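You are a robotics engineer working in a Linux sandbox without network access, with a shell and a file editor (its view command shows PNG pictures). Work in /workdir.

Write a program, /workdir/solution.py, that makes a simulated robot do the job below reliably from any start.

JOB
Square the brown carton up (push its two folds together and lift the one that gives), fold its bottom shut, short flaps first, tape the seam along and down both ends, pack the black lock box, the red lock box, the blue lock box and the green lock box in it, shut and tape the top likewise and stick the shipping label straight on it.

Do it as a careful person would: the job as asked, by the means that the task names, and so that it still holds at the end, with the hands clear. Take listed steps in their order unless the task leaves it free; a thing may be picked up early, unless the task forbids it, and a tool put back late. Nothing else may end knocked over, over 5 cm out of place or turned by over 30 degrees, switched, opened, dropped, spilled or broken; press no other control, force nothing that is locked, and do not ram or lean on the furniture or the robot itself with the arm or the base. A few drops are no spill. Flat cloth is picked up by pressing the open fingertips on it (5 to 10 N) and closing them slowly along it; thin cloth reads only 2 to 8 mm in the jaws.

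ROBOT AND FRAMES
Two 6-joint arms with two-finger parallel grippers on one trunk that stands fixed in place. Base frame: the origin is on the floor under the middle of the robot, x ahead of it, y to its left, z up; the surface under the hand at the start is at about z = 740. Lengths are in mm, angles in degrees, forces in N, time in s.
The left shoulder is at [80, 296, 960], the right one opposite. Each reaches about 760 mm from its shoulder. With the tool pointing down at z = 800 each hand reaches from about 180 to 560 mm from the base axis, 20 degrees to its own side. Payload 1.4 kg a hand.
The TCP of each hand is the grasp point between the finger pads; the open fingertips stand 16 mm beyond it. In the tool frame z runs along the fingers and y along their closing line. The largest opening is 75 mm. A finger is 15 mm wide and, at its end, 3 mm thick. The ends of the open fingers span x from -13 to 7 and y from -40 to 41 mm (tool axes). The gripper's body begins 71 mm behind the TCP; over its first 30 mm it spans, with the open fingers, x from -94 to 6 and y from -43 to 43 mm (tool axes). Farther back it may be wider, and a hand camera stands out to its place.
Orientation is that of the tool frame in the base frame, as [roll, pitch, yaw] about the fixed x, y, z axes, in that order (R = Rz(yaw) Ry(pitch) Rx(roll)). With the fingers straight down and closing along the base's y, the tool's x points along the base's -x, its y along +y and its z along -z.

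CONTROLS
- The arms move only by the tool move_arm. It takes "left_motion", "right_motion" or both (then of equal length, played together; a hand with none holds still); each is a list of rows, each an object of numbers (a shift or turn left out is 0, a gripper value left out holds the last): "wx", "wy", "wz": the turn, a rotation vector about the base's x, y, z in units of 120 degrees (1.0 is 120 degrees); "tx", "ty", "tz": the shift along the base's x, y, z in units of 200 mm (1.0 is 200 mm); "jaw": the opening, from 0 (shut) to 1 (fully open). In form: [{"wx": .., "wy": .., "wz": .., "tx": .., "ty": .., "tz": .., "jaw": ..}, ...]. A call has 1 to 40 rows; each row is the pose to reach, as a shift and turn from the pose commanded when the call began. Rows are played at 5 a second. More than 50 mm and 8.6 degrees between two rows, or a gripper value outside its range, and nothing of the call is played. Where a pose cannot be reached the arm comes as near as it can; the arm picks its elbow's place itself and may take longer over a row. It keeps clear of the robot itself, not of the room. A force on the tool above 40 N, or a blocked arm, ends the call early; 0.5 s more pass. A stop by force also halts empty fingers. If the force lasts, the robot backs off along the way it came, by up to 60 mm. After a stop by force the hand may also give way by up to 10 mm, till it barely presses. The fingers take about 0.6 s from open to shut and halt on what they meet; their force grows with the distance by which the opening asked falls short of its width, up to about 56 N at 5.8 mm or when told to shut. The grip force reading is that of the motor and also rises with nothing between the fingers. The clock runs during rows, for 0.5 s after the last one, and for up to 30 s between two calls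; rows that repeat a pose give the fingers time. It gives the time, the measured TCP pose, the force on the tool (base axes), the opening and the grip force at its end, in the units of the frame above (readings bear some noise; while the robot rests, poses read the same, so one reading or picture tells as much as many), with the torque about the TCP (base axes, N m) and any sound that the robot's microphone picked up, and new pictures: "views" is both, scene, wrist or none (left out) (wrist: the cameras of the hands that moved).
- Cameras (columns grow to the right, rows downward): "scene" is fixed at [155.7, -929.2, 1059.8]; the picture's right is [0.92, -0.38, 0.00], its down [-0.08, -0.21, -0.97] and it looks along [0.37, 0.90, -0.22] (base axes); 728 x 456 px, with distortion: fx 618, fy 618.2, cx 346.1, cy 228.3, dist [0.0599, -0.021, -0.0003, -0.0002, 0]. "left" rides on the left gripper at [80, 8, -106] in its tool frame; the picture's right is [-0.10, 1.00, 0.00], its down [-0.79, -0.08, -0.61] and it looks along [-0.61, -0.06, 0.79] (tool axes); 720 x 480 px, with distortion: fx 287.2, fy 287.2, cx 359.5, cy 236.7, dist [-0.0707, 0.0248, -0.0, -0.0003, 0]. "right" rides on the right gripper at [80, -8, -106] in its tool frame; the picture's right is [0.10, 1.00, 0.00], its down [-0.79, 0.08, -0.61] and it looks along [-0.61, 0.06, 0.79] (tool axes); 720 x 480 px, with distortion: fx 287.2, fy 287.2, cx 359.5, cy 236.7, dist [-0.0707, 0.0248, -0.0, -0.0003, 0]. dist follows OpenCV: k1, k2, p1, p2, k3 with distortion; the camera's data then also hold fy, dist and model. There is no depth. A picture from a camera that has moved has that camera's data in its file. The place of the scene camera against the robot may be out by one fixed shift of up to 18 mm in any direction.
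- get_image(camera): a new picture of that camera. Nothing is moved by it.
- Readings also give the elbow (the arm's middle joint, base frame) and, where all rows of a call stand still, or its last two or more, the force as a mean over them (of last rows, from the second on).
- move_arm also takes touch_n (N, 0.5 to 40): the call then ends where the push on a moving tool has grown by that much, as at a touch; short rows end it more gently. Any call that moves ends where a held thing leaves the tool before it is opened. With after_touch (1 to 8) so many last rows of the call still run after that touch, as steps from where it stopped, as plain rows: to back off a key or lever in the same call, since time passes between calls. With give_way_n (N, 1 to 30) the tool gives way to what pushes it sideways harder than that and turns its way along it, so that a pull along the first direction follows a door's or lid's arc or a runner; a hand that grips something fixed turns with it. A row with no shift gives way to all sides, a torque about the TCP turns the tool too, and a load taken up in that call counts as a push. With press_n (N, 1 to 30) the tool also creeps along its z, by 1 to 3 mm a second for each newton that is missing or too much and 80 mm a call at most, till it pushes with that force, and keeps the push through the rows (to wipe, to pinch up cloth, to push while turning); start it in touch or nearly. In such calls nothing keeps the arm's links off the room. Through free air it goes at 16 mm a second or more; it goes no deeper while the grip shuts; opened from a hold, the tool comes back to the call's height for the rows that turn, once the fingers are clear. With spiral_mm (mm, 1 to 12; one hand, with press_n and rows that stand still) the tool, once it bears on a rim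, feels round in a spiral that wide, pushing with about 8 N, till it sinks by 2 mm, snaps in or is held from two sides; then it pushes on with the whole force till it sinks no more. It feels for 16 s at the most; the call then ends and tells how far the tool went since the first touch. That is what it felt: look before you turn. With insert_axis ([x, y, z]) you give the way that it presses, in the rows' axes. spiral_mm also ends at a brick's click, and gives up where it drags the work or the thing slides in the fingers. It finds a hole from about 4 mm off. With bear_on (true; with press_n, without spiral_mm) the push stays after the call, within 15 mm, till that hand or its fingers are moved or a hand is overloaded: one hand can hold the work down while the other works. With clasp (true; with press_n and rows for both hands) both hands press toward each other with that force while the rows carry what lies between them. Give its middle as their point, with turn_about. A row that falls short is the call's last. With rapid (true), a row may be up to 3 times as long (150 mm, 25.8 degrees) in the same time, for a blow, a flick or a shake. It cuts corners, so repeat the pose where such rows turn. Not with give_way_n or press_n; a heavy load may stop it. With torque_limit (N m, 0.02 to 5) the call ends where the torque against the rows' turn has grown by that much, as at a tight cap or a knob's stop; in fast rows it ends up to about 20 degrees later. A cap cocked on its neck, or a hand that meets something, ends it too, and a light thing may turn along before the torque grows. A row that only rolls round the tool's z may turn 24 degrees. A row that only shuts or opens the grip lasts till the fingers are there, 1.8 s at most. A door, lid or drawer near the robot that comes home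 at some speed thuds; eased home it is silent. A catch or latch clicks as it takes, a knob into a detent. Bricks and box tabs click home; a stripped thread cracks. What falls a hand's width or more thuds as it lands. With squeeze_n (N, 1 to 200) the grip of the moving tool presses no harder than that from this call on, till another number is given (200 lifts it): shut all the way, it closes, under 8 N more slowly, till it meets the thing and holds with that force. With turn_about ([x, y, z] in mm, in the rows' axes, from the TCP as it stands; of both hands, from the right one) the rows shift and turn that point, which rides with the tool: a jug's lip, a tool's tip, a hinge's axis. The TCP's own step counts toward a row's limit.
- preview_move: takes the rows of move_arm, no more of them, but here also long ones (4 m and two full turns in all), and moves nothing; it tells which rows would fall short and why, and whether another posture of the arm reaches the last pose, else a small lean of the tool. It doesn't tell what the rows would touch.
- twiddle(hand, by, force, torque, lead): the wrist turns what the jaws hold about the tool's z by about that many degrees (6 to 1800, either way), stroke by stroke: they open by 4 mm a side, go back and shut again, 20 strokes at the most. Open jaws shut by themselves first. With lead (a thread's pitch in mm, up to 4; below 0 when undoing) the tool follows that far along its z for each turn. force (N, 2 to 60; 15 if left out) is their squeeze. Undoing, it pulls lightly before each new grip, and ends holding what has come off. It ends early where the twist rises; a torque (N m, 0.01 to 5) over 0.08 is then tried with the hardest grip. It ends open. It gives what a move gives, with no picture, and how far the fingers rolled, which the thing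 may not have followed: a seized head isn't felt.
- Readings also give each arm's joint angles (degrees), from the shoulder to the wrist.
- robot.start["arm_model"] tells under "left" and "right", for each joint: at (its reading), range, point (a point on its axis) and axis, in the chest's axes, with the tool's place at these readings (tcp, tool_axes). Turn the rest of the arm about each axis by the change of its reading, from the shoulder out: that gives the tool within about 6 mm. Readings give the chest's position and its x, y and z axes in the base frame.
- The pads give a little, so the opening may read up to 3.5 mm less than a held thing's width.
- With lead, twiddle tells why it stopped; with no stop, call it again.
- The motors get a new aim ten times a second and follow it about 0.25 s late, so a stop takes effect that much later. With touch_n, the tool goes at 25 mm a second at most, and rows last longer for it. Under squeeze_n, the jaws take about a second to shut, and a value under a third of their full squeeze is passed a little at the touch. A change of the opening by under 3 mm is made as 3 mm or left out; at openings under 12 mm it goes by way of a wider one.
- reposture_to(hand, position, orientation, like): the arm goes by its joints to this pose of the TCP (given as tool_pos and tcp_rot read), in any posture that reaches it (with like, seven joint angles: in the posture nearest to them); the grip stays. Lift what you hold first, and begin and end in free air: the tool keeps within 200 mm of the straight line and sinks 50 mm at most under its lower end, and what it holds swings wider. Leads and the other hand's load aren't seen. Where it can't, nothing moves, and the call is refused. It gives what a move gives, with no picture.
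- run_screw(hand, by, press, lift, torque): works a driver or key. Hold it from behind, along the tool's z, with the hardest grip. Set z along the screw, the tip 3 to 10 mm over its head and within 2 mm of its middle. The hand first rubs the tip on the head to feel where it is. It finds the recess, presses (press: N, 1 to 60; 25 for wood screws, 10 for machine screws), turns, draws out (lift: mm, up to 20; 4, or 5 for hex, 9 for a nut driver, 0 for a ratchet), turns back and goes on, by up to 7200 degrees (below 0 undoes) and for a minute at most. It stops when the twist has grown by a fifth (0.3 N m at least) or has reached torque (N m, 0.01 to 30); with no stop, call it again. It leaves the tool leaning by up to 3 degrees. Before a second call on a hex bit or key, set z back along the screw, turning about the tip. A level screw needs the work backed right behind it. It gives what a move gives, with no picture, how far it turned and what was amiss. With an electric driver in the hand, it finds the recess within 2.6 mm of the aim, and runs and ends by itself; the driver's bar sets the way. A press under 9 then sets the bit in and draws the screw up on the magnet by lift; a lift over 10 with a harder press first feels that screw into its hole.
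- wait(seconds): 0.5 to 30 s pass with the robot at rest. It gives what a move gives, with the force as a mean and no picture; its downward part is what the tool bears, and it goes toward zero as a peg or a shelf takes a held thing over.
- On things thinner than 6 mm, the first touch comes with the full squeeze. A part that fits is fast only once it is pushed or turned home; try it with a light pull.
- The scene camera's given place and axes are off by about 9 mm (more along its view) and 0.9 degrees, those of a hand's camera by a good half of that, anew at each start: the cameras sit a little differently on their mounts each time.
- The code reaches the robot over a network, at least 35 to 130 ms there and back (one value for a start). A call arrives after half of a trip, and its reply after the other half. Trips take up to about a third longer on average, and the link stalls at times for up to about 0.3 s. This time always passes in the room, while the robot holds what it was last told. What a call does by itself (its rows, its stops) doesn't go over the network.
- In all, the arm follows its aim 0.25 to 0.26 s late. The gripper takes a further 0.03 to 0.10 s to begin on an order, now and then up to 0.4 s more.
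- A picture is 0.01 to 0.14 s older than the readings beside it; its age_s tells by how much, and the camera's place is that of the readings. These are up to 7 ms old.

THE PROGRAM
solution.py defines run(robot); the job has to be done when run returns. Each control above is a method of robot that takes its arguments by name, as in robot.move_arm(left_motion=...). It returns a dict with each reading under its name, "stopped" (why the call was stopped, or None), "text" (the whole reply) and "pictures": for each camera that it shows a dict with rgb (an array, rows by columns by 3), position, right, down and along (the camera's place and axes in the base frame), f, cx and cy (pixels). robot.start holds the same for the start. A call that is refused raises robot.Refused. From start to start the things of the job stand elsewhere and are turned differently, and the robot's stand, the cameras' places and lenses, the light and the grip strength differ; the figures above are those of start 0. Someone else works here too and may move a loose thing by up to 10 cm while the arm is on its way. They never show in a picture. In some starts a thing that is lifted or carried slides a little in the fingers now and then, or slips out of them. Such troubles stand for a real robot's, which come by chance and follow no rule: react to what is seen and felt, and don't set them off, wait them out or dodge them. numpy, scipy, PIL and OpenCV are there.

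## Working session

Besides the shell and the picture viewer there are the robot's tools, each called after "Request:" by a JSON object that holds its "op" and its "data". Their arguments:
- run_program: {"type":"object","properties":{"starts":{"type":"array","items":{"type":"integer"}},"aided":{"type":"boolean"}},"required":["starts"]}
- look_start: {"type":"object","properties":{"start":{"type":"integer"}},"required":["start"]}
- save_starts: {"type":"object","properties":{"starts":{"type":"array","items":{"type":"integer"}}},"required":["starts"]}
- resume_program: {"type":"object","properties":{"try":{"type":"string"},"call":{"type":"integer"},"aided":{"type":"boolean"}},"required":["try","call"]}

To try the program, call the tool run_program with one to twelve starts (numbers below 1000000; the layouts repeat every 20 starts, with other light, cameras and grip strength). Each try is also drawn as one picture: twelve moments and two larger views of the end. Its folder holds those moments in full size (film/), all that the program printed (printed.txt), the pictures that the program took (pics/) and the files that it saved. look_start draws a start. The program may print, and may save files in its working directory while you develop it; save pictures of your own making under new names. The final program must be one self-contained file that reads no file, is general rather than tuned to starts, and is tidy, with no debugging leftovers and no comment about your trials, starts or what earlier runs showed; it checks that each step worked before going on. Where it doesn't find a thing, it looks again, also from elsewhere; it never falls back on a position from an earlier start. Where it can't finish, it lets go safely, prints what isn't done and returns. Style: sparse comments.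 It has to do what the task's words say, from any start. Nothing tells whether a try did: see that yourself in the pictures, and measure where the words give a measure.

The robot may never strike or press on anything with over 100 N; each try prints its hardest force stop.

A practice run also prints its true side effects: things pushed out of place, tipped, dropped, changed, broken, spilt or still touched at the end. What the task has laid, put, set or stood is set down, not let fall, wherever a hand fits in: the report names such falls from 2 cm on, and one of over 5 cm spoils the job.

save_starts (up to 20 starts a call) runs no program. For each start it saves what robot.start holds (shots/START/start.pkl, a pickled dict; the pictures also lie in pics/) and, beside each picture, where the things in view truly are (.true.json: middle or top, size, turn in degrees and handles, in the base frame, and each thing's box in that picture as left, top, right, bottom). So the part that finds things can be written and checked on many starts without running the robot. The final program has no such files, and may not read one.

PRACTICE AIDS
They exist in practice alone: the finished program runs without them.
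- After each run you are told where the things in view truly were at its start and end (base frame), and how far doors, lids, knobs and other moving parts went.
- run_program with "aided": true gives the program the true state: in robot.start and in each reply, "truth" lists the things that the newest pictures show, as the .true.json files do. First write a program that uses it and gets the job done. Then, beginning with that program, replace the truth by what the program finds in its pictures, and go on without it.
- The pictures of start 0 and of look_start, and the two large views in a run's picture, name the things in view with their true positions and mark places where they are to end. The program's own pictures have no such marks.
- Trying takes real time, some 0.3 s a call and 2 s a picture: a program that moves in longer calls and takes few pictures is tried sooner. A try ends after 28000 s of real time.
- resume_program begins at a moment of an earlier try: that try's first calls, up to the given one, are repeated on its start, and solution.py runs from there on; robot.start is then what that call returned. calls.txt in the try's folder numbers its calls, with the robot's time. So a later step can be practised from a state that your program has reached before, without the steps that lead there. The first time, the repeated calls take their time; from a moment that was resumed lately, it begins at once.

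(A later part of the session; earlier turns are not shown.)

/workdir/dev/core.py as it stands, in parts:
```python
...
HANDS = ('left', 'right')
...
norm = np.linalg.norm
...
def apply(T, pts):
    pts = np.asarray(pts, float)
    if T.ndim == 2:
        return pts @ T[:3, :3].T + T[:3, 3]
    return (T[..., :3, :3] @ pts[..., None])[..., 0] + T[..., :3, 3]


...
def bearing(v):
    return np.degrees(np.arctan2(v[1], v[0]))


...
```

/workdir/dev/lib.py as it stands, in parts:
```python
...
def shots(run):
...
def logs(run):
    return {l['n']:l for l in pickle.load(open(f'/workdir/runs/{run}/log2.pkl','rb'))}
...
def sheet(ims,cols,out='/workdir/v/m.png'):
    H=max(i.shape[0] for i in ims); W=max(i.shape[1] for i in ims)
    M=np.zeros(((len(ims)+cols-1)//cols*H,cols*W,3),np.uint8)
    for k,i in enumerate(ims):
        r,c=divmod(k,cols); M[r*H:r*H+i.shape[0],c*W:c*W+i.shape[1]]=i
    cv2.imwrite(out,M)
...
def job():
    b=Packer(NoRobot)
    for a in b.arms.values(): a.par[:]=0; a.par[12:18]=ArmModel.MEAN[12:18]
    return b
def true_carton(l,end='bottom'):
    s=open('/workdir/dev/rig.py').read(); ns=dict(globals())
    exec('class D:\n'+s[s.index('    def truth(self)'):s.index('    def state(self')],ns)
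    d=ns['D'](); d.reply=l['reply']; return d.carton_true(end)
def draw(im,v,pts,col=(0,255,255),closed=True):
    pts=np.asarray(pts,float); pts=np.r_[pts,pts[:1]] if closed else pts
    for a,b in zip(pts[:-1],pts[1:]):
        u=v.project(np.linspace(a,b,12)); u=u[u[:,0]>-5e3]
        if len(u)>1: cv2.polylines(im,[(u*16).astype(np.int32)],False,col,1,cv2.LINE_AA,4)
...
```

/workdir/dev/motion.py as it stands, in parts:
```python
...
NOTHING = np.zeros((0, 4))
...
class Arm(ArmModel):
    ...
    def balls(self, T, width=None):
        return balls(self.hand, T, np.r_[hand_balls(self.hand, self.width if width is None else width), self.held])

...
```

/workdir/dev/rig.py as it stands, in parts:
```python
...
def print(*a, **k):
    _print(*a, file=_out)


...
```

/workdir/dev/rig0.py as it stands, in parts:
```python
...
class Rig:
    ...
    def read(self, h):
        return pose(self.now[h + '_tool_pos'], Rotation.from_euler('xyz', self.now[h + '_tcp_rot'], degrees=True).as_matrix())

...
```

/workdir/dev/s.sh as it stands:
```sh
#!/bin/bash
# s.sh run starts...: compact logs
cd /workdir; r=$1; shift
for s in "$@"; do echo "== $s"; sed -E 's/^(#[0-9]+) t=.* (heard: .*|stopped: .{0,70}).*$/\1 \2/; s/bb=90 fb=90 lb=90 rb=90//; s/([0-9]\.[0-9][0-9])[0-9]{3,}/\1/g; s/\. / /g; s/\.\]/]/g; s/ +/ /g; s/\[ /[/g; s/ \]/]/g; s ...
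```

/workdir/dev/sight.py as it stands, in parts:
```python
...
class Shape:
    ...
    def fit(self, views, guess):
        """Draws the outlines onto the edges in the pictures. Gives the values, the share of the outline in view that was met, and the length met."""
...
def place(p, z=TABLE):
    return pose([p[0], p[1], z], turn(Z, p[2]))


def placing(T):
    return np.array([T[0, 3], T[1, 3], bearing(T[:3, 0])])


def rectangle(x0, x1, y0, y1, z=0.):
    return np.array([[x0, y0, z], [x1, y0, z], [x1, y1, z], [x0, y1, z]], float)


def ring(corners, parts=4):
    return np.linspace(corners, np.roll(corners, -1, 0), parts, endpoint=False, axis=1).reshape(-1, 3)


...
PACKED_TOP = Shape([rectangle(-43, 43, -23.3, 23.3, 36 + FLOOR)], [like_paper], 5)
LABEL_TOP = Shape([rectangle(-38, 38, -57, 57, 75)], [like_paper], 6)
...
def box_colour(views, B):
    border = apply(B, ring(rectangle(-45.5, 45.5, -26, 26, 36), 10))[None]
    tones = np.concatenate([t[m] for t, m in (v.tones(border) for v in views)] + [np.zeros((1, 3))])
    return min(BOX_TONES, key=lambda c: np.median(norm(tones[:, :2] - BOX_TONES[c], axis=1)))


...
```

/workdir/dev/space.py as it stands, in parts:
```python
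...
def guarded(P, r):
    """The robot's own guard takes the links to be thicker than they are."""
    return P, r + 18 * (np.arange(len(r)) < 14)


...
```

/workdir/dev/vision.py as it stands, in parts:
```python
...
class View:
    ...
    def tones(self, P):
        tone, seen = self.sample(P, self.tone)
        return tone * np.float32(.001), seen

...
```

```bash
cd /workdir; cat > /tmp/a.py <<'E'
exec(open('/workdir/dev/lib.py').read())
S=shots('074_start100'); L=logs('074_start100')
F=L[364]['memo']['label']; print(placing(F))
ims=[]
for k in [(366,'l'),(366,'r'),(367,'l'),(367,'r')]:
    v=S[k]; im=v.rgb[...,::-1].copy(); draw(im,v,apply(F,rectangle(-38,38,-57,57,75))); ims.append(im[:360])
    print(k,LABEL_TOP.fit([v],placing(F)))
sheet(ims,2)
print({t['name']:(t['centre'],t.get('yaw')) for t in L[366]['reply']['truth'] if 'label' in t['name']})
E
python3 /tmp/a.py; grep -n "gauge" runs/074_start100/out.txt
```

```text
[680.4 117.6 -81.6]
(366, 'l') (array([678.6, 118.6, -81.7]), np.float64(0.9806748387636617), np.float64(376.5791380852461))
(366, 'r') (array([676.5, 122.1, -66.8]), np.float64(0.6043716133888803), np.float64(232.07869954133005))
(367, 'l') (array([679.9, 115.8, -82. ]), np.float64(0.9744022362865508), np.float64(374.1704587340355))
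(367, 'r') (array([674.7, 121.2, -81.2]), np.float64(0.827611149908956), np.float64(317.8026815650391))
{'shipping label': ([679.0, 115.0, 815.0], -83.0), 'label feeder': ([705.0, 118.0, 777.0], -83.0)}
3:gauge 0.83 [ 2.5 -0.2] left over 2.805862291759013
```

View /workdir/v/m.png

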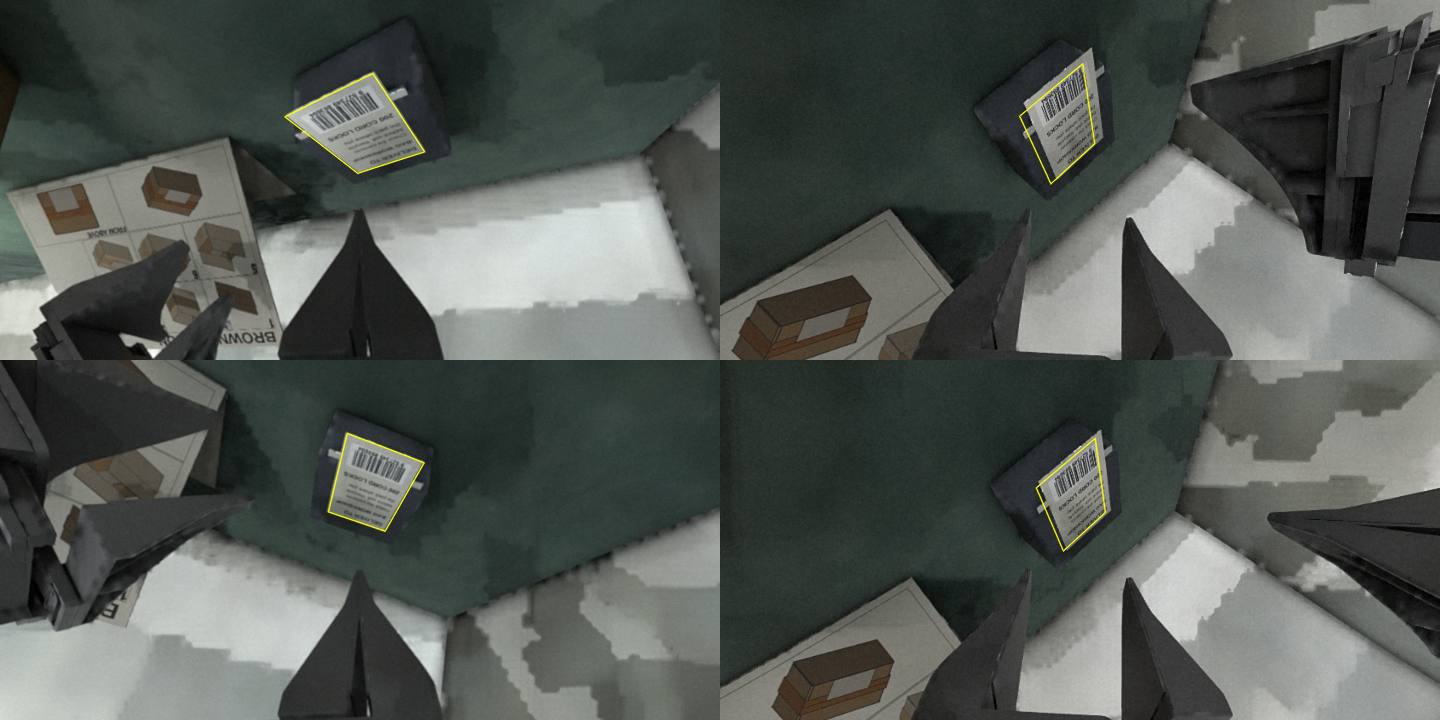

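```bash
cd /workdir; cat > /tmp/a.py <<'E'
exec(open('/workdir/dev/lib.py').read())
import re
for run in sorted(glob.glob('/workdir/runs/0[5-7]*')):
    if not os.path.exists(run+'/log2.pkl') or not os.path.exists(run+'/out.txt'): continue
    txt=open(run+'/out.txt').read()
    ns=[int(m) for m in re.findall(r'^#(\d+) .*would meet the other arm',txt,re.M)]
    if not ns: continue
    L=logs(os.path.basename(run))
    for n in ns:
        l=L[n]; g=job()
        for h in HANDS: g.arms[h].__dict__.update(l['arms'][h]); g.arms[h].held=NOTHING
        B={h:g.arms[h].balls(g.arms[h].read) for h in HANDS}
        (P,r),(Q,s)=B['left'],B['right']
        d=norm(P[:,None]-Q[None],axis=-1)-r[:,None]-s
        (P,r),(Q,s)=guarded(*B['left']),guarded(*B['right'])
        e=norm(P[:,None]-Q[None],axis=-1)-r[:,None]-s
        i,j=np.unravel_index(d.argmin(),d.shape); a,b=np.unravel_index(e.argmin(),e.shape)
        print(os.path.basename(run),n,round(d.min(),1),i,j,'guarded',round(e.min(),1),a,b,len(P), [k[:5]+v[:70] for k,v in l['reply'].items() if 'out of reach' in k])
E
python3 /tmp/a.py; G="#2[345]|TROUBLE|move|found|slot|box|MOVED|packed|inside|draw" T=200 W=250 dev/s.sh 074 142 | sed -n '/slot black/,$p' | cut -c1-260 | head -70
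```

```text
050_start0 106 30.5 96 16 guarded 30.5 96 16 97 ['rightrow 9 (row 9: the arm would meet the other arm; short by 7.0 mm and 1.']
052_start0 108 67.4 96 23 guarded 46.1 3 13 97 ['rightrow 6 (row 6: the arm would meet the other arm; short by 6.0 mm and 1.']
066_start0 120 41.7 5 63 guarded 23.7 5 63 97 ['rightrow 4 (row 4: the arm would meet the other arm; short by 5.0 mm and 2.']
070_start5 350 49.3 5 63 guarded 31.3 5 63 97 ['rightrow 1 (row 1: the arm would meet the other arm; short by 10.0 mm and 2']
074_start121 174 1.0 51 11 guarded -17.0 51 11 97 ['rightrow 21 (row 21: the arm would meet the other arm; short by 9.0 mm and ']
074_start121 181 3.4 49 11 guarded -14.6 49 11 97 ['rightrow 22 (row 22: the arm would meet the other arm; short by 9.0 mm and ']
074_start121 188 -0.6 51 11 guarded -18.6 51 11 97 ['rightrow 22 (row 22: the arm would meet the other arm; short by 18.0 mm and']
074_start142 242 -9.0 62 13 guarded -27.0 62 13 97 ['rightrow 26 (row 26: the arm would meet the other arm; short by 5.0 mm and ']
slot black 16.7 [5.3 7.5 23.6 -6 54 4 90] [-15.2 -0 20] [0 -16 0]
 box 196 black 55.1 ('err', array([0.5, -0.8, -2.7]), -0.2, 16) F [0 -0.3 -0.7]
 found 196 carton [428.8 -137 787.5] 39.9 shear -2.2 [-2 -2 -0 0] [(0.8, 809)] err [0.6 0.1 0.4 1]
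 box 198 black 55.1 ('err', array([-1.5, -0.2, -1.4]), 0.8, 4) F [-0 0 -0.5]
draw 0.11 [8, 8, 15, 90]
 MOVED 204 black [-34 -29 0] 1 0
 drawn [-18.6 70 -18.4] [-0.4 -0.7 0.8] K [423.3 -139.8 787.4] yaw 39.9 
 found 206 carton [423.2 -140.8 787.5] 40.6 shear -1.5 [-2 -1 0 -1] [(0.89, 3426)] err [-0 -0.8 0.2 0.7]
 inside 207 black [(1.0, 150)]
 packed black [-46.7 51.6 -0.6] true (array([-48.4, 50.5, 0.1]), 765.0, 0)
move red left 29.95 0 [360 115 160]
 found 209 red [311.3 220.2 138.6] [(1.0, 260)] err [0.4 -0.7 -0.4] 
 box 212 red 54.8 ('err', array([1.5, -0.5, -3.4]), -0.8, 0) F [-0.2 -0.2 -0.2]
 box 213 red 54.8 ('err', array([-0.5, -0.6, -3]), -0.2, 1) F [-0.3 -0.2 -0.6]
 found 217 red [357.1 117 160.4] [(1.0, 260)] err [0.2 -0.9 -0.5] 
 found 219 red [357.3 118.1 -19.3] [(1.0, 260)] err [0.4 0.3 -0.3] 
 box 222 red 54.8 ('err', array([0.9, -0.5, -0.1]), -0.5, 1) F [0.1 0.5 -1.1]
slot red 17.2 [5.8 7.5 20.2 -6 -54 4 -90] [-7.6 0 20] [-0 -20 -0]
 box 223 red 54.8 ('err', array([1.2, -2.4, -2]), -0.3, 15) F [0.5 -0.1 -1.7]
 found 223 carton [423.2 -140.8 787.5] 40.6 shear -1.5 [-2 -1 0 -1] [(0.84, 769)] err [-0.4 -0.8 0.3 0.6]
 box 225 red 54.8 ('err', array([0.8, -2.7, -1.1]), -0.2, 5) F [0.4 -0.3 -1.7]
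draw 1.75 [8, 20, -5, -90]
 MOVED 231 red [-31 -30 0] 1 0
 drawn [-16.1 -59.1 -18.3] [-0.8 -0.6 -0] K [420.2 -143.9 787.4] yaw 38.3 rw=91
 found 233 carton [420.6 -145.8 787.5] 38.7 shear -1.7 [-2 -1 0 -0] [(0.86, 3337)] err [0.9 -1.2 0.4 0.5]
 inside 234 red [(1.0, 130)]
 inside 234 black [(1.0, 125)]
 packed black [-46.9 51.7 -0.3] true (array([-47.8, 50.8, 0.9]), 765.0, 0)
 packed red [-45 -53.2 2.9] true (array([-43.7, -54.1, 3.9]), 765.0, 0)
move blue right 27.125 0 [310 140 -40]
 found 237 blue [620.5 -32.7 163.5] [(0.98, 510)] err [0.6 -1.5 -0.5] 
 box 241 blue 54.8 ('err', array([-8.7, 3.2, 2]), 0.1, 0) F [0.1 0.4 0.2]
 MOVED 242 flat [19 79 -1] 30 76
 MOVED 242 black [55 17 29] 30 14
 MOVED 242 red [87 62 29] 31 14
#242 t=615.0 (1250) | l [529.6 153.4 934] err [-0.9 1.2 0.2] F [0.5 -0.4 -0.8] w 74.9 | r [347.1 136.7 880.6] err [25.9 6.1 72.8] F [-5.6 9.3 -25.4] w 54.8 right hand out of reach, approached as far as the arm can: row 26 (row 26: the arm would meet 
TROUBLE with packing the boxes: an arm fell short of its aim 242
 MOVED 246 flat [1 13 2] 1 90
 MOVED 246 black [3 12 -29] 1 0
 MOVED 246 red [5 14 -29] 1 0
 MOVED 248 black [-12 7 13] -6 6
 MOVED 248 red [-16 -3 13] -5 6
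 box 248 blue 54.8 ('err', array([-12.4, 4.3, -8.8]), 0.7, 29) F [-17.5 -10.6 -9]
 MOVED 249 flat [-170 -152 -45] -48 0
 MOVED 249 black [-103 -16 -6] -47 90
 MOVED 249 red [-171 -78 -6] -52 90
 MOVED 252 blue [-8 -12 0] 7 0
 found 253 blue [610.8 -32.7 171.8] [(0.99, 515)] err [-0.1 -2.5 -0.2] 
STEP 6 packing the boxes 254 644.8 99
move blue left 24.625 0 [360 115 160]
 found 257 blue [611 -31.8 171.8] [(1.0, 520)] err [0.1 -1.6 -0.2] 
 box 261 blue 55.1 ('err', array([-1.7, -1.5, 6.4]), 0.2, 0) F [-1.6 0.6 0.7]
 box 262 blue 55.1 ('err', array([-2.1, 0.1, 5.7]), 0.0, 0) F [1.1 -0.5 -2]
 found 267 blue [362.8 110.8 159.4] [(0.98, 511)] err [-1.2 -0 0.4] 
 found 269 blue [363.9 110.8 -20.6] [(1.0, 250)] err [-0 -0 0.4] 
 MOVED 270 blue [13 20 10] 17 90
 MOVED 271 blue [11 -20 0] 19 90
TROUBLE with packing the boxes: the blue box cannot be found 277
STEP 6 packing the boxes 283 731.6 114
TROUBLE with packing the boxes: the blue box cannot be found 287
Not done: packing the boxes, folding and taping the top, putting the tape gun back, labelling, clearing the hands
```

```bash
cd /workdir; G="#1[45]|TROUBLE|move|found 1[45]|lay|MOVED|stand" T=200 W=200 dev/s.sh 074 163 | sed -n '/found 14/,$p' | head -20; G="#|TROUBLE|move|found|slot|box|MOVED|packed|inside|draw|unseen|lag|last|short|foot|turned" T=300 W=220 dev/s.sh 074 184 | sed -n '/slot blue/,$p' | cut -c1-220 | head -64
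```

```text
 found 140 carton [426.4 -118.6 860.5] 41.6 shear 2.7 [89 90 87 90] [(0.84, 3293)] err [-1.2 1.7 -0.7 -1]
lay 65.75 [(0, 58, 45), (-45, 51, 195)] [(24.0, 579), (21.75, 205)]
 found 141 carton [426.4 -118.6 860.5] 41.6 shear 2.7 [89 90 87 90] [(0.85, 1326)] err [-1.6 2.5 -0.8 -0.5]
 MOVED 144 flat [48 86 33] -12 180
 MOVED 147 flat [-13 23 0] 1 180
 MOVED 148 flat [-27 1 0] 9 180
 found 148 carton [376.5 -56 818.2] 38.7 shear -2.6 [0 0 -4 -2] [(0.12, 295), (0.99, 1598), (0.49, 792), (0.96, 1571), (0.16, 495)] err [-1.3 1.8 -0.5 -0.2]
TROUBLE with turning it over: no way to stand the carton up 148
TROUBLE with turning it over: no way to stand the carton up 154
TROUBLE with turning it over: no way to stand the carton up 160
slot blue 13.1 [4.1 7.5 23.1 34 54 20 90] [-16 -0 20] [-0 -16 -0]
 box 249 blue 55.0 ('err', array([1.3, -2.7, -2.7]), 0.1, 15) F [0.3 0.2 -0.7]
 found 249 carton [403.4 -146.7 787.5] 37.1 shear -2.9 [-2 -2 1 -1] [(0.79, 696)] err [1.3 -1.6 0.4 0.8]
 box 251 blue 55.0 ('err', array([-0.1, 0.1, -2.9]), 0.1, 21) F [0.4 0.6 -1.7]
 MOVED 253 blue [5 4 -15] -1 0
 found 255 carton [403.2 -147.5 787.5] 37.6 shear -3.5 [-1 -1 -0 -0] [(0.8, 3079)] err [1 -2.4 0.4 1.4]
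 inside 256 black [(1.0, 120)]
 inside 256 red [(0.96, 130)]
 inside 256 blue []
 inside 257 blue []
 inside 258 blue []
 packed black [-45.3 54.1 -0.5] true (array([-48 , 51.9, 0.7]), 765.0, 0)
 packed red [-42.2 -52 5] true (array([-41.7, -54.4, 6.7]), 765.0, 0)
 packed blue [40.2 54 -0] true (array([36.2, 53.4, -0.3]), 765.0, 0)
unseen {'blue'}
move green left 30.0 0 [335 140 -20]
 found 260 green [372.1 319.4 97.5] [(1.0, 260)] err [0.6 -0.2 0.6] 
 box 263 green 55.0 ('err', array([-1.3, -0.7, -1.4]), -0.4, 0) F [-0.1 -0 0.7]
 box 264 green 55.0 ('err', array([-1.7, -1.2, -2.2]), -0.8, 1) F [0.2 0 -2.1]
 found 268 green [331.7 140 -19.6] [(1.0, 260)] err [-0.6 -0.7 0.4] 
 found 270 green [332.1 139 -19.5] [(1.0, 260)] err [-0.2 -1.7 0.6] 
 box 273 green 55.0 ('err', array([-0.1, -1.4, -0.9]), -0.1, 0) F [0 -0.1 0.4]
slot green 13.1 [4.1 7.5 25.8 34 -54 20 -90] [-15.6 0 20] [-0 -16 -0]
 box 274 green 55.0 ('err', array([1 , -2.9, -2.1]), -0.7, 15) F [-0.1 0.2 -0.9]
 found 274 carton [403.2 -147.5 787.5] 37.6 shear -3.5 [-1 -1 -0 -0] [(0.81, 786)] err [0.7 -2.5 0.3 1.4]
 box 276 green 55.0 ('err', array([1.1, -1.8, -2.2]), -0.8, 21) F [0.3 0.2 -1.4]
 MOVED 278 green [4 3 -13] 0 0
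 found 280 carton [403.7 -146.8 787.5] 37.1 shear -3.0 [-2 -1 0 -0] [(0.84, 3064)] err [1.6 -1.7 0.4 0.9]
 inside 281 black [(0.96, 125)]
 inside 281 red [(1.0, 135)]
 inside 281 blue []
 inside 281 green [(1.0, 230)]
 inside 282 blue []
 inside 283 blue []
 packed black [-47 53.4 0.1] true (array([-48.2, 51.9, 1]), 765.0, 0)
 packed red [-42.8 -52.6 5.6] true (array([-41.4, -54.4, 7]), 765.0, 0)
 packed blue [40.2 54 -0] true (array([36 , 53.8, -0]), 765.0, 0)
 packed green [38.4 -50.9 0.8] true (array([39.8, -51.6, 2]), 765.0, 0)
unseen {'blue'}
 found 284 carton [403.6 -146.1 787.5] 36.8 shear -2.6 [-2 -1 0 -1] [(0.85, 2923)] err [1.4 -1 0.4 0.6]
short 35.26 [30 0 180 0] [20 30 300 0.5]
 found 285 carton [403.6 -146.1 787.5] 36.8 shear -2.6 [-2 -1 0 -1] [(0.88, 1881)] err [1.1 -0.9 0.3 0.4]
 found 297 carton [402.8 -146.3 787.5] 37.4 shear -2.7 [-2 68 -0 70] [(0.87, 3393)] err [0.7 -1.2 0.4 1.2]
 found 298 carton [402.8 -146.3 787.5] 37.4 shear -2.7 [-2 68 -0 70] [(0.86, 2199)] err [0.7 -1 0.2 1.5]
 300 foot [0 0.5 -6.2] K [402.1 -144.9 787.3] yaw 36.0 bb=90 fb=90 lb=90 lt=95 rt=92
 303 turned K [401.6 -145.2 787.3] yaw 36.3 bb=90 fb=90 ft=50 lb=90 lt=85 rt=89
last 35.33 [50 -90 40] [30 0 240 0] 0
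 307 15 lag 3 r 59 7.0 [402.3 -147.3 37.6] [-3.8 -4.7 -3.8] [6.1 5.1 -3.1] K [402.4 -145.7 787.3] yaw 36.6 bb=90 bt=13 fb=90 ft=51 lb=90 lt=86 rt=89
 MOVED 308 red [8 5 0] 2 0
 MOVED 308 green [6 7 0] 2 0
 308 30 lag 16 r 52 7.4 [407 -142.5 39] [-3.5 -5.6 -4] [8 7.5 -8.5] K [407.7 -140.7 787.3] yaw 38.5 bb=90 bt=14 fb=90 ft=51 lb=90 lt=86 rt=88
 309 30 lag 15 r 52 10.1 [407.4 -142.6 39.2] [-4.7 -7.5 -4.2] [10.5 9.9 -10.9] K [407.7 -140.7 787.3] yaw 38.5 bb=90 bt=15 fb=90 ft=51 lb=90 lt=86 rt=88
 310 30 lag 15 r 52 12.0 [407.8 -142.3 39.4] [-5.6 -9 -4.4] [11.6 10.7 -11.3] K [407.7 -140.7 787.3] yaw 38.5 bb=90 bt=15 fb=90 ft=51 lb=90 lt=86 rt=88
 311 30 lag 15 r 52 12.0 [407.8 -142.3 39.4] [-5.5 -9 -4.4] [11.5 10.6 -11] K [407.7 -140.7 787.3] yaw 38.5 bb=90 bt=15 fb=90 ft=51 lb=90 lt=86 rt=88
 312 30 lag 15 r 52 12.0 [407.8 -142.3 39.4] [-5.5 -9 -4.4] [11.5 10.6 -11] K [407.7 -140.7 787.3] yaw 38.5 bb=90 bt=15 fb=90 ft=51 lb=90 lt=86 rt=88
 313 30 lag 15 r 52 12.0 [407.8 -142.3 39.4] [-5.5 -9 -4.4] [11.4 10.5 -11] K [407.7 -140.7 787.3] yaw 38.5 bb=90 bt=15 fb=90 ft=51 lb=90 lt=86 rt=88
 314 30 lag 15 r 52 12.0 [407.9 -142.3 39.4] [-5.7 -8.9 -4.3] [11.4 10.5 -11] K [407.7 -140.7 787.3] yaw 38.5 bb=90 bt=15 fb=90 ft=51 lb=90 lt=86 rt=88
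 315 30 lag 15 r 52 12.0 [407.9 -142.3 39.4] [-5.7 -8.9 -4.3] [11.4 10.5 -10.8] K [407.7 -140.4 787.3] yaw 38.6 bb=90 bt=15 fb=90 ft=51 lb=90 lt=86 rt=88
 316 30 lag 15 r 52 12.0 [407.9 -142.3 39.4] [-5.7 -8.9 -4.3] [11.4 10.5 -10.8] K [407.7 -140.3 787.3] yaw 38.6 bb=90 bt=15 fb=90 ft=51 lb=90 lt=86 rt=88
 317 30 lag 15 r 52 12.0 [407.9 -142.3 39.4] [-5.7 -8.9 -4.3] [11.3 10.4 -10.7] K [407.8 -140.3 787.3] yaw 38.7 bb=90 bt=15 fb=90 ft=51 lb=90 lt=86 rt=88
 318 30 lag 15 r 52 12.0 [407.9 -142.3 39.4] [-5.7 -8.9 -4.3] [11.3 10.4 -10.7] K [408.2 -140.3 787.3] yaw 38.8 bb=90 bt=15 fb=90 ft=51 lb=90 lt=86 rt=88
TROUBLE with folding and taping the top: the last flap does not fold 318
 found 326 carton [416.5 -131.3 787.5] 43.6 shear -1.9 [67 77 3 91] [(0.69, 2297), (0.71, 2304), (0.26, 892), (0.39, 1513), (0.29, 1021)] err [0.5 1 0.2 1.1]
TROUBLE with folding and taping the top: no room to fold the short flaps 326
```

```bash
cd /workdir; cat > /tmp/a.py <<'E'
exec(open('/workdir/dev/lib.py').read())
S=shots('074_start184'); L=logs('074_start184')
ims=[]
for k in [(256,'r'),(257,'r'),(258,'r'),(281,'r')]:
    v=S[k]; im=v.rgb[...,::-1].copy(); 
    B=L[258]['memo']['boxes']['blue']
    draw(im,v,apply(B,rectangle(-43,43,-23.3,23.3,36))); ims.append(im[:360])
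    f=PACKED_TOP.fit([v],placing(B)); print(k,f,box_colour([v],place(f[0],B[2,3])))
    border = apply(place(f[0],B[2,3]), ring(rectangle(-45.5, 45.5, -26, 26, 36), 10))[None]
    t,m=v.tones(border); print(np.median(t[m],0).round(2).tolist())
sheet(ims,2)
for n in (305,306,307,308,309,312,318):
    l=L[n]; print(n,[(t['name'][13:],t['now']) for t in l['reply']['truth'] if 'now' in t and 'top' in t['name']], l['reply'].get('heard'))
E
python3 /tmp/a.py
```

```text
(256, 'r') (array([400.3, -81.3, 125.3]), np.float64(1.0), np.float64(260.0)) black
[0.029999999329447746, 0.1899999976158142, 4.170000076293945]
(257, 'r') (array([400.5, -82.6, 125.4]), np.float64(1.0), np.float64(260.0)) black
[-0.05000000074505806, 0.2800000011920929, 4.059999942779541]
(258, 'r') (array([399.4, -79.6, 125.8]), np.float64(1.0), np.float64(260.0)) black
[0.009999999776482582, 0.20999999344348907, 4.110000133514404]
(281, 'r') (array([400. , -81.5, 125.4]), np.float64(1.0), np.float64(260.0)) black
[0.009999999776482582, 0.20999999344348907, 4.099999904632568]
305 [('back top flap', -1.5), ('left top flap', 85.0), ('front top flap', 50.7), ('right top flap', 88.7)] None
306 [('back top flap', -0.7), ('left top flap', 85.0), ('front top flap', 50.7), ('right top flap', 88.7)] None
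307 [('back top flap', 12.9), ('left top flap', 85.6), ('front top flap', 51.1), ('right top flap', 88.6)] None
308 [('back top flap', 13.9), ('left top flap', 85.8), ('front top flap', 50.9), ('right top flap', 88.5)] None
309 [('back top flap', 14.7), ('left top flap', 86.0), ('front top flap', 50.8), ('right top flap', 88.5)] None
312 [('back top flap', 15.0), ('left top flap', 86.3), ('front top flap', 50.7), ('right top flap', 88.5)] None
318 [('back top flap', 15.3), ('left top flap', 86.4), ('front top flap', 50.7), ('right top flap', 88.5)] None
```

View /workdir/v/m.png

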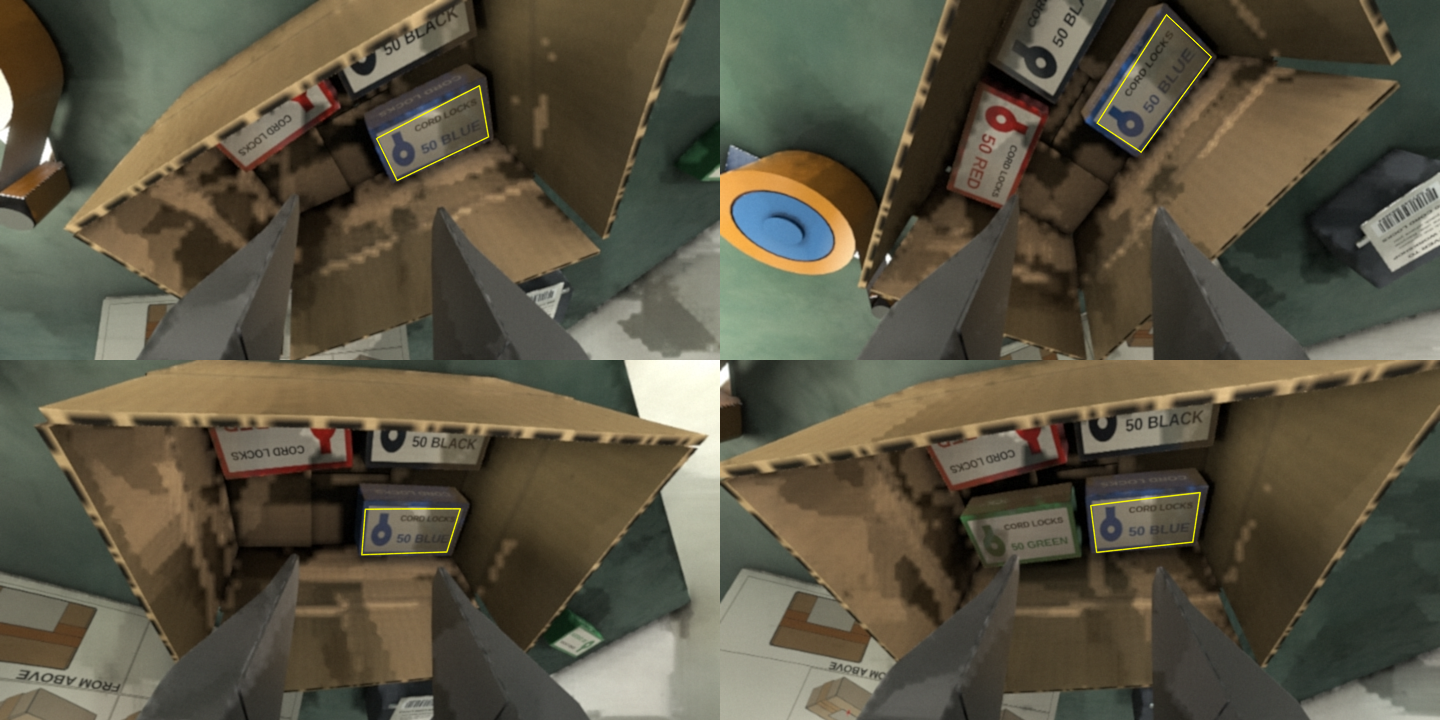

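```bash
cd /workdir; cat > /tmp/a.py <<'E'
exec(open('/workdir/dev/lib.py').read())
for s in (100,121,142,163,184,206):
    L=logs(f'074_start{s}'); out=[]; last=None
    for n,l in L.items():
        w={t['name'][13:]:t['now'] for t in l['reply'].get('truth',[]) if 'now' in t and 'wall' in t['name']}
        v=w.get('back wall')
        if v is not None and l['memo'].get('stage',0)>=3 and (last is None or abs(v-last)>.7): out.append(f"{n}/{l['memo']['stage']}:{v}"); last=v
    print(s,*out)
E
python3 /tmp/a.py; G="lag|short|last|foot|turned|held" T=300 W=220 dev/s.sh 074 100 | cut -c1-200 | sed -E 's/K \[[^]]*\] yaw [0-9.]+//; s/\[4[0-9. -]*\] //' ; G="#|TROUBLE|move|found|slot|box|MOVED|pin|walls|square|slide" T=300 W=220 dev/s.sh 074 206 | cut -c1-150 | sed -n '1,48p'
```

```text
100 35/3:88.1 38/3:89.4 39/3:90.3 74/4:91.0 81/4:89.7 82/4:88.0 332/7:88.7
121 35/3:88.2 38/3:90.0 39/3:90.8 82/4:88.9 83/4:87.6
142 63/3:90.9 66/3:92.5 68/3:95.6 87/4:99.5 92/4:92.6 93/4:91.6 99/4:92.6 106/4:91.7 108/4:90.9 109/4:90.0 111/4:88.7
163 35/3:88.4 38/3:89.9 39/3:94.7 59/4:93.8 63/4:92.6 79/4:91.4 81/4:90.1 83/4:87.6
184 44/3:88.1 48/3:90.9 49/3:94.3 68/4:91.4 81/4:92.6 87/4:91.8 89/4:90.8 91/4:89.4 92/4:87.6
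206 117/3:88.1 120/3:89.3 121/3:91.3 163/4:90.0 164/4:88.2
== 100
short 33.29 [30 0 180 0] [10 30 300 0.5]
 71 foot [0.2 -0.1 -3.9]  fb=-4 lb=95 rb=99
 74 turned  bb=50 lb=86 rb=88 rw=89
last 35.33 [50 -90 40] [30 0 240 0] 0
 78 15 lag 0 r 58 7.0 [-3.6 -5.2 -3.3] [5 3.7 -0.7]  bb=52 fb=18 lb=86 rb=88 rw=89
 79 30 lag 3 r 57 7.0 [-2.5 -5.8 -3.5] [4.9 3.8 -2.9]  bb=52 fb=30 lb=86 rb=88 rw=89
 80 44 lag 6 r 56 7.5 [-2.1 -5.8 -3.6] [4.9 4.5 -6.5]  bb=52 bt=3 fb=39 lb=87 rb=88 rw=89
 81 58 lag -3 r 55 8.6 [-1.8 -5 -3.8] [3.7 1.7 -5.6]  bb=53 fb=63 lb=88 rb=88 rw=90
 82 74 lag -4 r 53 8.1 [0.3 -3.6 -3.9] [3.2 -0.3 -7]  bb=52 fb=81 lb=89 rb=89 rw=92
 83 90 lag 4 r 51 7.4 [1.6 -1.8 -3.7] [3.6 -1.7 -10.7]  bb=52 fb=90 lb=90 rb=90 rw=92
 94 held [0.3 -0.3 -16]  bb=90 bt=3 fb=90 lb=90 rb=90 rw=92
short 34.49 [30 0 180 0] [20 30 300 0.5]
 282 foot [-0.2 -0.5 -3.5]  bb=90 fb=90 lb=90 lt=98 rt=96
 285 turned  bb=90 fb=90 ft=51 lb=90 lt=85 rt=89
last 35.33 [50 -90 40] [30 0 240 0] 0
 289 15 lag 1 r 59 7.0 [-2.9 -5.5 -4.1] [5.1 4.1 -1]  bb=90 bt=14 fb=90 ft=52 lb=90 lt=86 rt=89
 290 30 lag 3 r 58 7.2 [-2.4 -5.2 -4.2] [5.2 4.8 -4.6]  bb=90 bt=27 fb=90 ft=52 lb=90 lt=87 rt=88
 291 44 lag 7 r 58 7.7 [-1.8 -5.3 -4.3] [5.4 5.5 -8.7]  bb=90 bt=35 fb=90 ft=52 lb=90 lt=87 rt=88
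 292 58 lag -1 r 60 8.8 [-2.2 -4.4 -4] [3.4 1.4 -6.4]  bb=90 bt=56 fb=90 ft=52 lb=90 lt=88 rt=88
 293 74 lag -4 r 59 8.6 [-0.9 -2.6 -3.9] [2.1 -3.1 -3.6]  bb=90 bt=78 fb=90 ft=52 lb=90 lt=89 rt=89
 294 90 lag 2 r 57 7.9 [1 -1.1 -3.9] [2.3 -4.1 -8]  bb=90 bt=90 fb=90 ft=52 lb=90 lt=90 rt=90
 305 held [1.1 -0.8 -16.7]  bb=90 bt=90 fb=90 ft=90 lb=90 lt=90 rt=90
== 206
move green left 28.625 0 [485 165 -60]
 found 19 green [526.8 56.7 16.4] [(1.0, 260)] err [-0.2 -2.2 -0] 
 box 22 green 55.0 ('err', array([1.9, -1.2, -2]), -0.1, 0) F [-0.3 0.2 1.1]
 box 23 green 55.0 ('err', array([-0.9, 1.5, 2.2]), -1.1, 0) F [-0.3 0.2 0.9]
 found 27 green [488.4 165 -58.7] [(1.0, 260)] err [0.3 0.3 -0.2] 
square [357.2 -82.3 0] [] [(15.0, 136)] -999
square [437.2 -82.3 0] [(15.575, 33)] [(15.0, 136)] 49.825
square [437.2 -102.3 0] [(15.575, 33)] [(15.0, 136)] 49.74
square [437.2 -62.3 0] [(15.575, 33)] [(15.0, 136)] 49.825
square [430.2 -83.4 -10] [(15.575, 33)] [(15.0, 136)] 49.74
 found 28 flat [358.6 -82.5 -0.5] [(0.97, 2007)] err None 
slide [430.2 -83.4 -10] left 10.13 10 -30 -25 -40
 found 36 flat [412.3 -78 -7.6] [(0.96, 1835)] err None 
square [412.3 -78 -7.6] [(12.75, 27)] [(15.0, 136)] 47.75
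square [432.3 -78 -7.6] [(15.575, 33)] [(15.0, 136)] 49.74
 found 37 flat [411.9 -76.8 -7.3] [(0.94, 1848)] err None 
slide [432.3 -78 -7.6] left 10.66 10 -60 0 -40
 found 45 flat [413.2 -76.5 -8] [(0.96, 1801)] err None 
square [413.2 -76.5 -8] [(13.74, 27)] [(15.0, 136)] 48.74
square [433.2 -76.5 -8] [(15.575, 33)] [(15.0, 136)] 49.74
 found 46 flat [413.6 -77.1 -7.7] [(0.94, 1848)] err None 
slide [433.2 -76.5 -8] left 10.66 10 -60 0 -40
 found 54 flat [417.2 -78.5 -8.6] [(0.94, 1786)] err None 
square [417.2 -78.5 -8.6] [(14.575, 26)] [(15.0, 136)] 49.575
square [437.2 -78.5 -8.6] [(15.575, 33)] [(15.0, 136)] 49.74
 found 55 flat [417.7 -79.9 -8.7] [(0.95, 1879)] err None 
slide [437.2 -78.5 -8.6] left 10.66 10 -60 0 -40
 found 63 flat [418.6 -79.2 -8.9] [(0.95, 1782)] err None 
square [418.6 -79.2 -8.9] [(15.575, 25)] [(15.0, 136)] 49.74
square [438.6 -79.2 -8.9] [(15.575, 33)] [(15.0, 136)] 49.74
 found 64 flat [419.4 -80.3 -9.1] [(0.95, 1876)] err None 
slide [438.6 -79.2 -8.9] left 10.66 10 -60 0 -40
 found 72 flat [419.9 -78.7 -9.1] [(0.95, 1767)] err None 
square [419.9 -78.7 -9.1] [(15.575, 25)] [(15.0, 136)] 49.74
square [439.9 -78.7 -9.1] [(15.575, 33)] [(15.0, 136)] 49.74
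 found 73 flat [420.2 -79.6 -9.2] [(0.95, 1877)] err None 
slide [439.9 -78.7 -9.1] left 10.66 10 -60 0 -40
 found 81 flat [420.7 -79.2 -9.5] [(0.95, 1780)] err None 
square [420.7 -79.2 -9.5] [(15.575, 25)] [(15.0, 136)] 49.74
square [440.7 -79.2 -9.5] [(15.575, 33)] [(15.0, 136)] 49.74
 found 82 flat [421.6 -80.5 -9.6] [(0.96, 1875)] err None 
slide [440.7 -79.2 -9.5] left 10.66 10 -60 0 -40
 found 90 flat [421.5 -79.3 -9.6] [(0.96, 1783)] err None 
square [421.5 -79.3 -9.6] [(15.575, 25)] [(15.0, 136)] 49.74
square [441.5 -79.3 -9.6] [(15.575, 33)] [(15.0, 136)] 49.74
 found 91 flat [422.4 -80.5 -9.9] [(0.96, 1889)] err None 
slide [441.5 -79.3 -9.6] left 10.66 10 -60 0 -40
```

```bash
cd /workdir; cat > /tmp/a.py <<'E'
exec(open('/workdir/dev/lib.py').read())
def show(s,ns,end):
    L=logs(f'074_start{s}'); print(s,placing(L[ns[0]]['memo']['work']))
    for n in ns:
        l=L[n]; g=job()
        for h in HANDS: g.arms[h].__dict__.update(l['arms'][h])
        K=true_carton(l,end)
        print(n,l['reply']['time'],K is not None and (K[:3,3],round(bearing(K[:3,1])-90,1),K[:3,2].round(2).tolist()),*[(a.tip,a.tip-apply(a.goal,a.point)) for a in g.arms.values()],l['reply'].get('heard') or '')
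show(163,range(141,149),'bottom'); show(121,range(145,153),'bottom')
E
python3 /tmp/a.py | sed 's/array//g; s/  */ /g';  G="#|TROUBLE|move|found|slot|box|MOVED|pin|walls|square|slide|unseen|packed" T=300 W=220 dev/s.sh 074 206 | cut -c1-150 | sed -n '/slot blue/,$p' | head -24; cat runs/074_start206/printed.txt | tail -5; ls runs/074_start206 | grep -v png
```

```text
163 [ 440. -135. 39.]
141 354.5 (([ 426.6, -121.3, 861.3]), np.float64(41.9), [0.0, 0.0, 1.0]) (([297.4, -44.1, 854.1]), ([-1.9, 0.9, -1. ])) (([ 482.3, -257.5, 854.2]), ([0.8, 0.1, 0.7])) 
142 356.4 (([ 424.9, -118.4, 861.3]), np.float64(41.8), [-0.0, 0.0, 1.0]) (([315.1, -67.5, 860.6]), ([-1.4, -0.5, 0.1])) (([ 465. , -235.2, 858.2]), ([ 0.6, -1.3, -2.3])) 
143 358.8 (([ 426.3, -117.8, 861.6]), np.float64(41.3), [0.0, 0.0, 1.0]) (([314.7, -67.4, 858.8]), ([-1.8, -0.4, -1.6])) (([ 464.7, -233.2, 858. ]), ([ 0.3, 0.7, -2.5])) 
144 364.0 (([416.2, -81.9, 818.7]), np.float64(29.2), [0.87, 0.49, -0.0]) (([362.9, -76.1, 962.3]), ([ 13.9, -25.7, 40.3])) (([ 469.7, -191.7, 922.6]), ([-24.2, 28.2, 0.6])) 
145 367.4 (([416.2, -81.7, 818.7]), np.float64(29.2), [0.87, 0.49, -0.0]) (([416.4, -59.7, 927.5]), ([ 18.6, -34. , 61.3])) (([ 505.2, -166.2, 869.1]), ([-33. , 32.8, 2.9])) 
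146 369.3 (([416.2, -81.8, 818.5]), np.float64(29.2), [0.87, 0.49, -0.0]) (([410. , -49. , 905.1]), ([ 12.2, -23.3, 38.9])) (([ 535. , -195.5, 864.6]), ([-3.1, 3.5, -1.7])) 
147 370.4 (([403.5, -58.8, 818.4]), np.float64(30.4), [0.86, 0.51, 0.0]) (([395.1, -24.4, 905.6]), ([ 13. , -18.1, 39.4])) (([ 553.4, -219. , 868.7]), ([-0.4, -0.6, 2.5])) 
148 377.2 (([376.6, -58. , 818.7]), np.float64(38.8), [0.78, 0.63, -0.0]) (([ 361.4, -19.3, 1016.8]), ([-3. , -0.4, -0.2])) (([ 378.9, -176.7, 1034.3]), ([-1.1, -0.8, -1.3])) 
121 [410. -95. 39.]
145 371.8 (([402.7, -86.7, 861.3]), np.float64(41.0), [0.0, 0.0, 1.0]) (([275.6, -9.1, 854.4]), ([-0.6, 1.4, -0.5])) (([ 454.7, -223.4, 853.7]), ([-2.7, 1.5, 0.3])) 
146 373.8 (([401.2, -84.4, 861.3]), np.float64(40.5), [0.0, 0.0, 1.0]) (([291.8, -31.2, 859.1]), ([-2.4, 0.6, -1.3])) (([ 438.1, -202.6, 856.7]), ([-0.4, -0.8, -3.8])) 
147 376.2 (([402.8, -83.7, 861.6]), np.float64(39.6), [0.0, 0.0, 1.0]) (([292.2, -29.9, 856.4]), ([-1.9, 1.9, -4. ])) (([ 437.6, -200.5, 857.2]), ([-1. , 1.3, -3.3])) 
148 381.5 (([398.9, -96.7, 859.7]), np.float64(41.0), [0.75, 0.66, 0.03]) (([320.7, -14.3, 920.6]), ([-2.9, -0.9, -1.3])) (([ 465.5, -185. , 914.2]), ([-0.9, -0.3, -7.8])) 
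149 385.0 (([440.1, -70. , 818.7]), np.float64(40.9), [0.76, 0.65, -0.0]) (([363.2, 12.1, 865.2]), ([-4.6, -2.2, -1. ])) (([ 508.4, -158.6, 867.6]), ([0.3, 0.4, 1.4])) 
150 386.8 (([440.3, -69.7, 818.7]), np.float64(41.1), [0.75, 0.66, -0.0]) (([365.2, 13. , 865.9]), ([-2.6, -1.4, -0.3])) (([ 510.1, -160.2, 866.9]), ([ 2. , -1.2, 0.6])) 
151 388.1 (([439.8, -69.5, 818.7]), np.float64(40.9), [0.76, 0.66, -0.0]) (([350.6, 33.8, 864. ]), ([-1.5, 0.1, -2.2])) (([ 524.4, -176.7, 869.1]), ([0.5, 1.7, 2.9])) 
152 395.6 (([439.6, -69. , 818.3]), np.float64(40.8), [0.76, 0.65, -0.0]) (([ 329.3, 19.3, 1017.7]), ([-3.8, -0.4, 0.7])) (([ 354. , -129.9, 1037.3]), ([ 0.2, 1.2, -1. ])) 
slot blue -13.6 [-12.8 -3.8 30.8 34 54 10 -90] [-21.1 0.2 10.9] [-0 -22.9 0.2]
 box 311 blue 55.0 ('err', array([0.4, 0.2, -0.3]), 1.0, 15) F [-0.4 0.3 0.1]
 found 312 carton [389.4 -153.8 787.5] 43.9 shear -2.7 [-3 -1 1 -1] [(0.93, 2559)] err [-0.6 -1.4 0.2 1.2]
slot blue -13.3 [-11.6 -4.7 30.8 34 54 10 -90] [-21.6 0.2 10.9] [-0 -22.9 0.2]
 box 313 blue 55.0 ('err', array([-0.5, -0.1, -0.2]), 1.2, 15) F [-0.5 0.5 0.2]
 found 313 carton [389.4 -153.8 787.5] 43.9 shear -2.7 [-3 -1 1 -1] [(0.71, 591)] err [-0.6 -1.4 0.2 1.2]
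 MOVED 314 flat [-39 77 0] 0 90
 MOVED 314 black [-49 83 0] 8 0
 MOVED 314 red [-39 81 0] -3 0
 box 315 blue 55.0 ('err', array([-2.8, 0.6, -1.7]), 0.4, 11) F [4.1 1.3 -8.3]
 MOVED 317 blue [4 1 -44] -3 0
 found 319 carton [344.5 -70.5 787.5] 44.1 shear -1.9 [-4 32 0 -2] [(0.27, 850), (0.89, 2793), (0.28, 696), (0.35, 1253), (0.91, 3034)] err [0.1 0.2 0
 packed black [-20 48.6 -2.7] true (array([-26.9, 59.7, 6.7]), 765.0, 0)
 packed red [-42.8 -55.3 -0.8] true (array([-41.8, -56.8, -0.3]), 765.0, 0)
 packed blue [37.1 54 0] true (array([16.5, -41.6, -1.3]), 765.0, 0)
unseen {'blue', 'black'}
move green left 29.20 0 [360 165 -60]
 found 324 green [487.5 163.2 -59.2] [(1.0, 260)] err [-0.6 -1.4 -0.6] 
 box 327 green 55.0 ('err', array([0.9, -0.8, 1.3]), 0.3, 0) F [0 0.1 0.1]
 box 328 green 55.0 ('err', array([-0.1, -1.9, 1.5]), -0.4, 0) F [0.1 0.2 0.1]
 found 332 green [360 167.9 -59.6] [(1.0, 260)] err [0.9 0.3 -0.1] 
 found 334 green [353.4 165.7 120.1] [(0.9, 234), (0.9, 234)] err [-5.7 -2 -0.4] 
 box 337 green 55.0 ('err', array([-1.1, -2.7, 4]), -0.5, 0) F [0.1 -0.2 0.6]
slot green 3.5 [-4 4.5 25.3 28 -57 10 -90] [-4.2 0.2 11.9] [0 -18 0]
calls.txt
film
log2.pkl
out.txt
pics
printed.txt
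shots.pkl
solution.py
```

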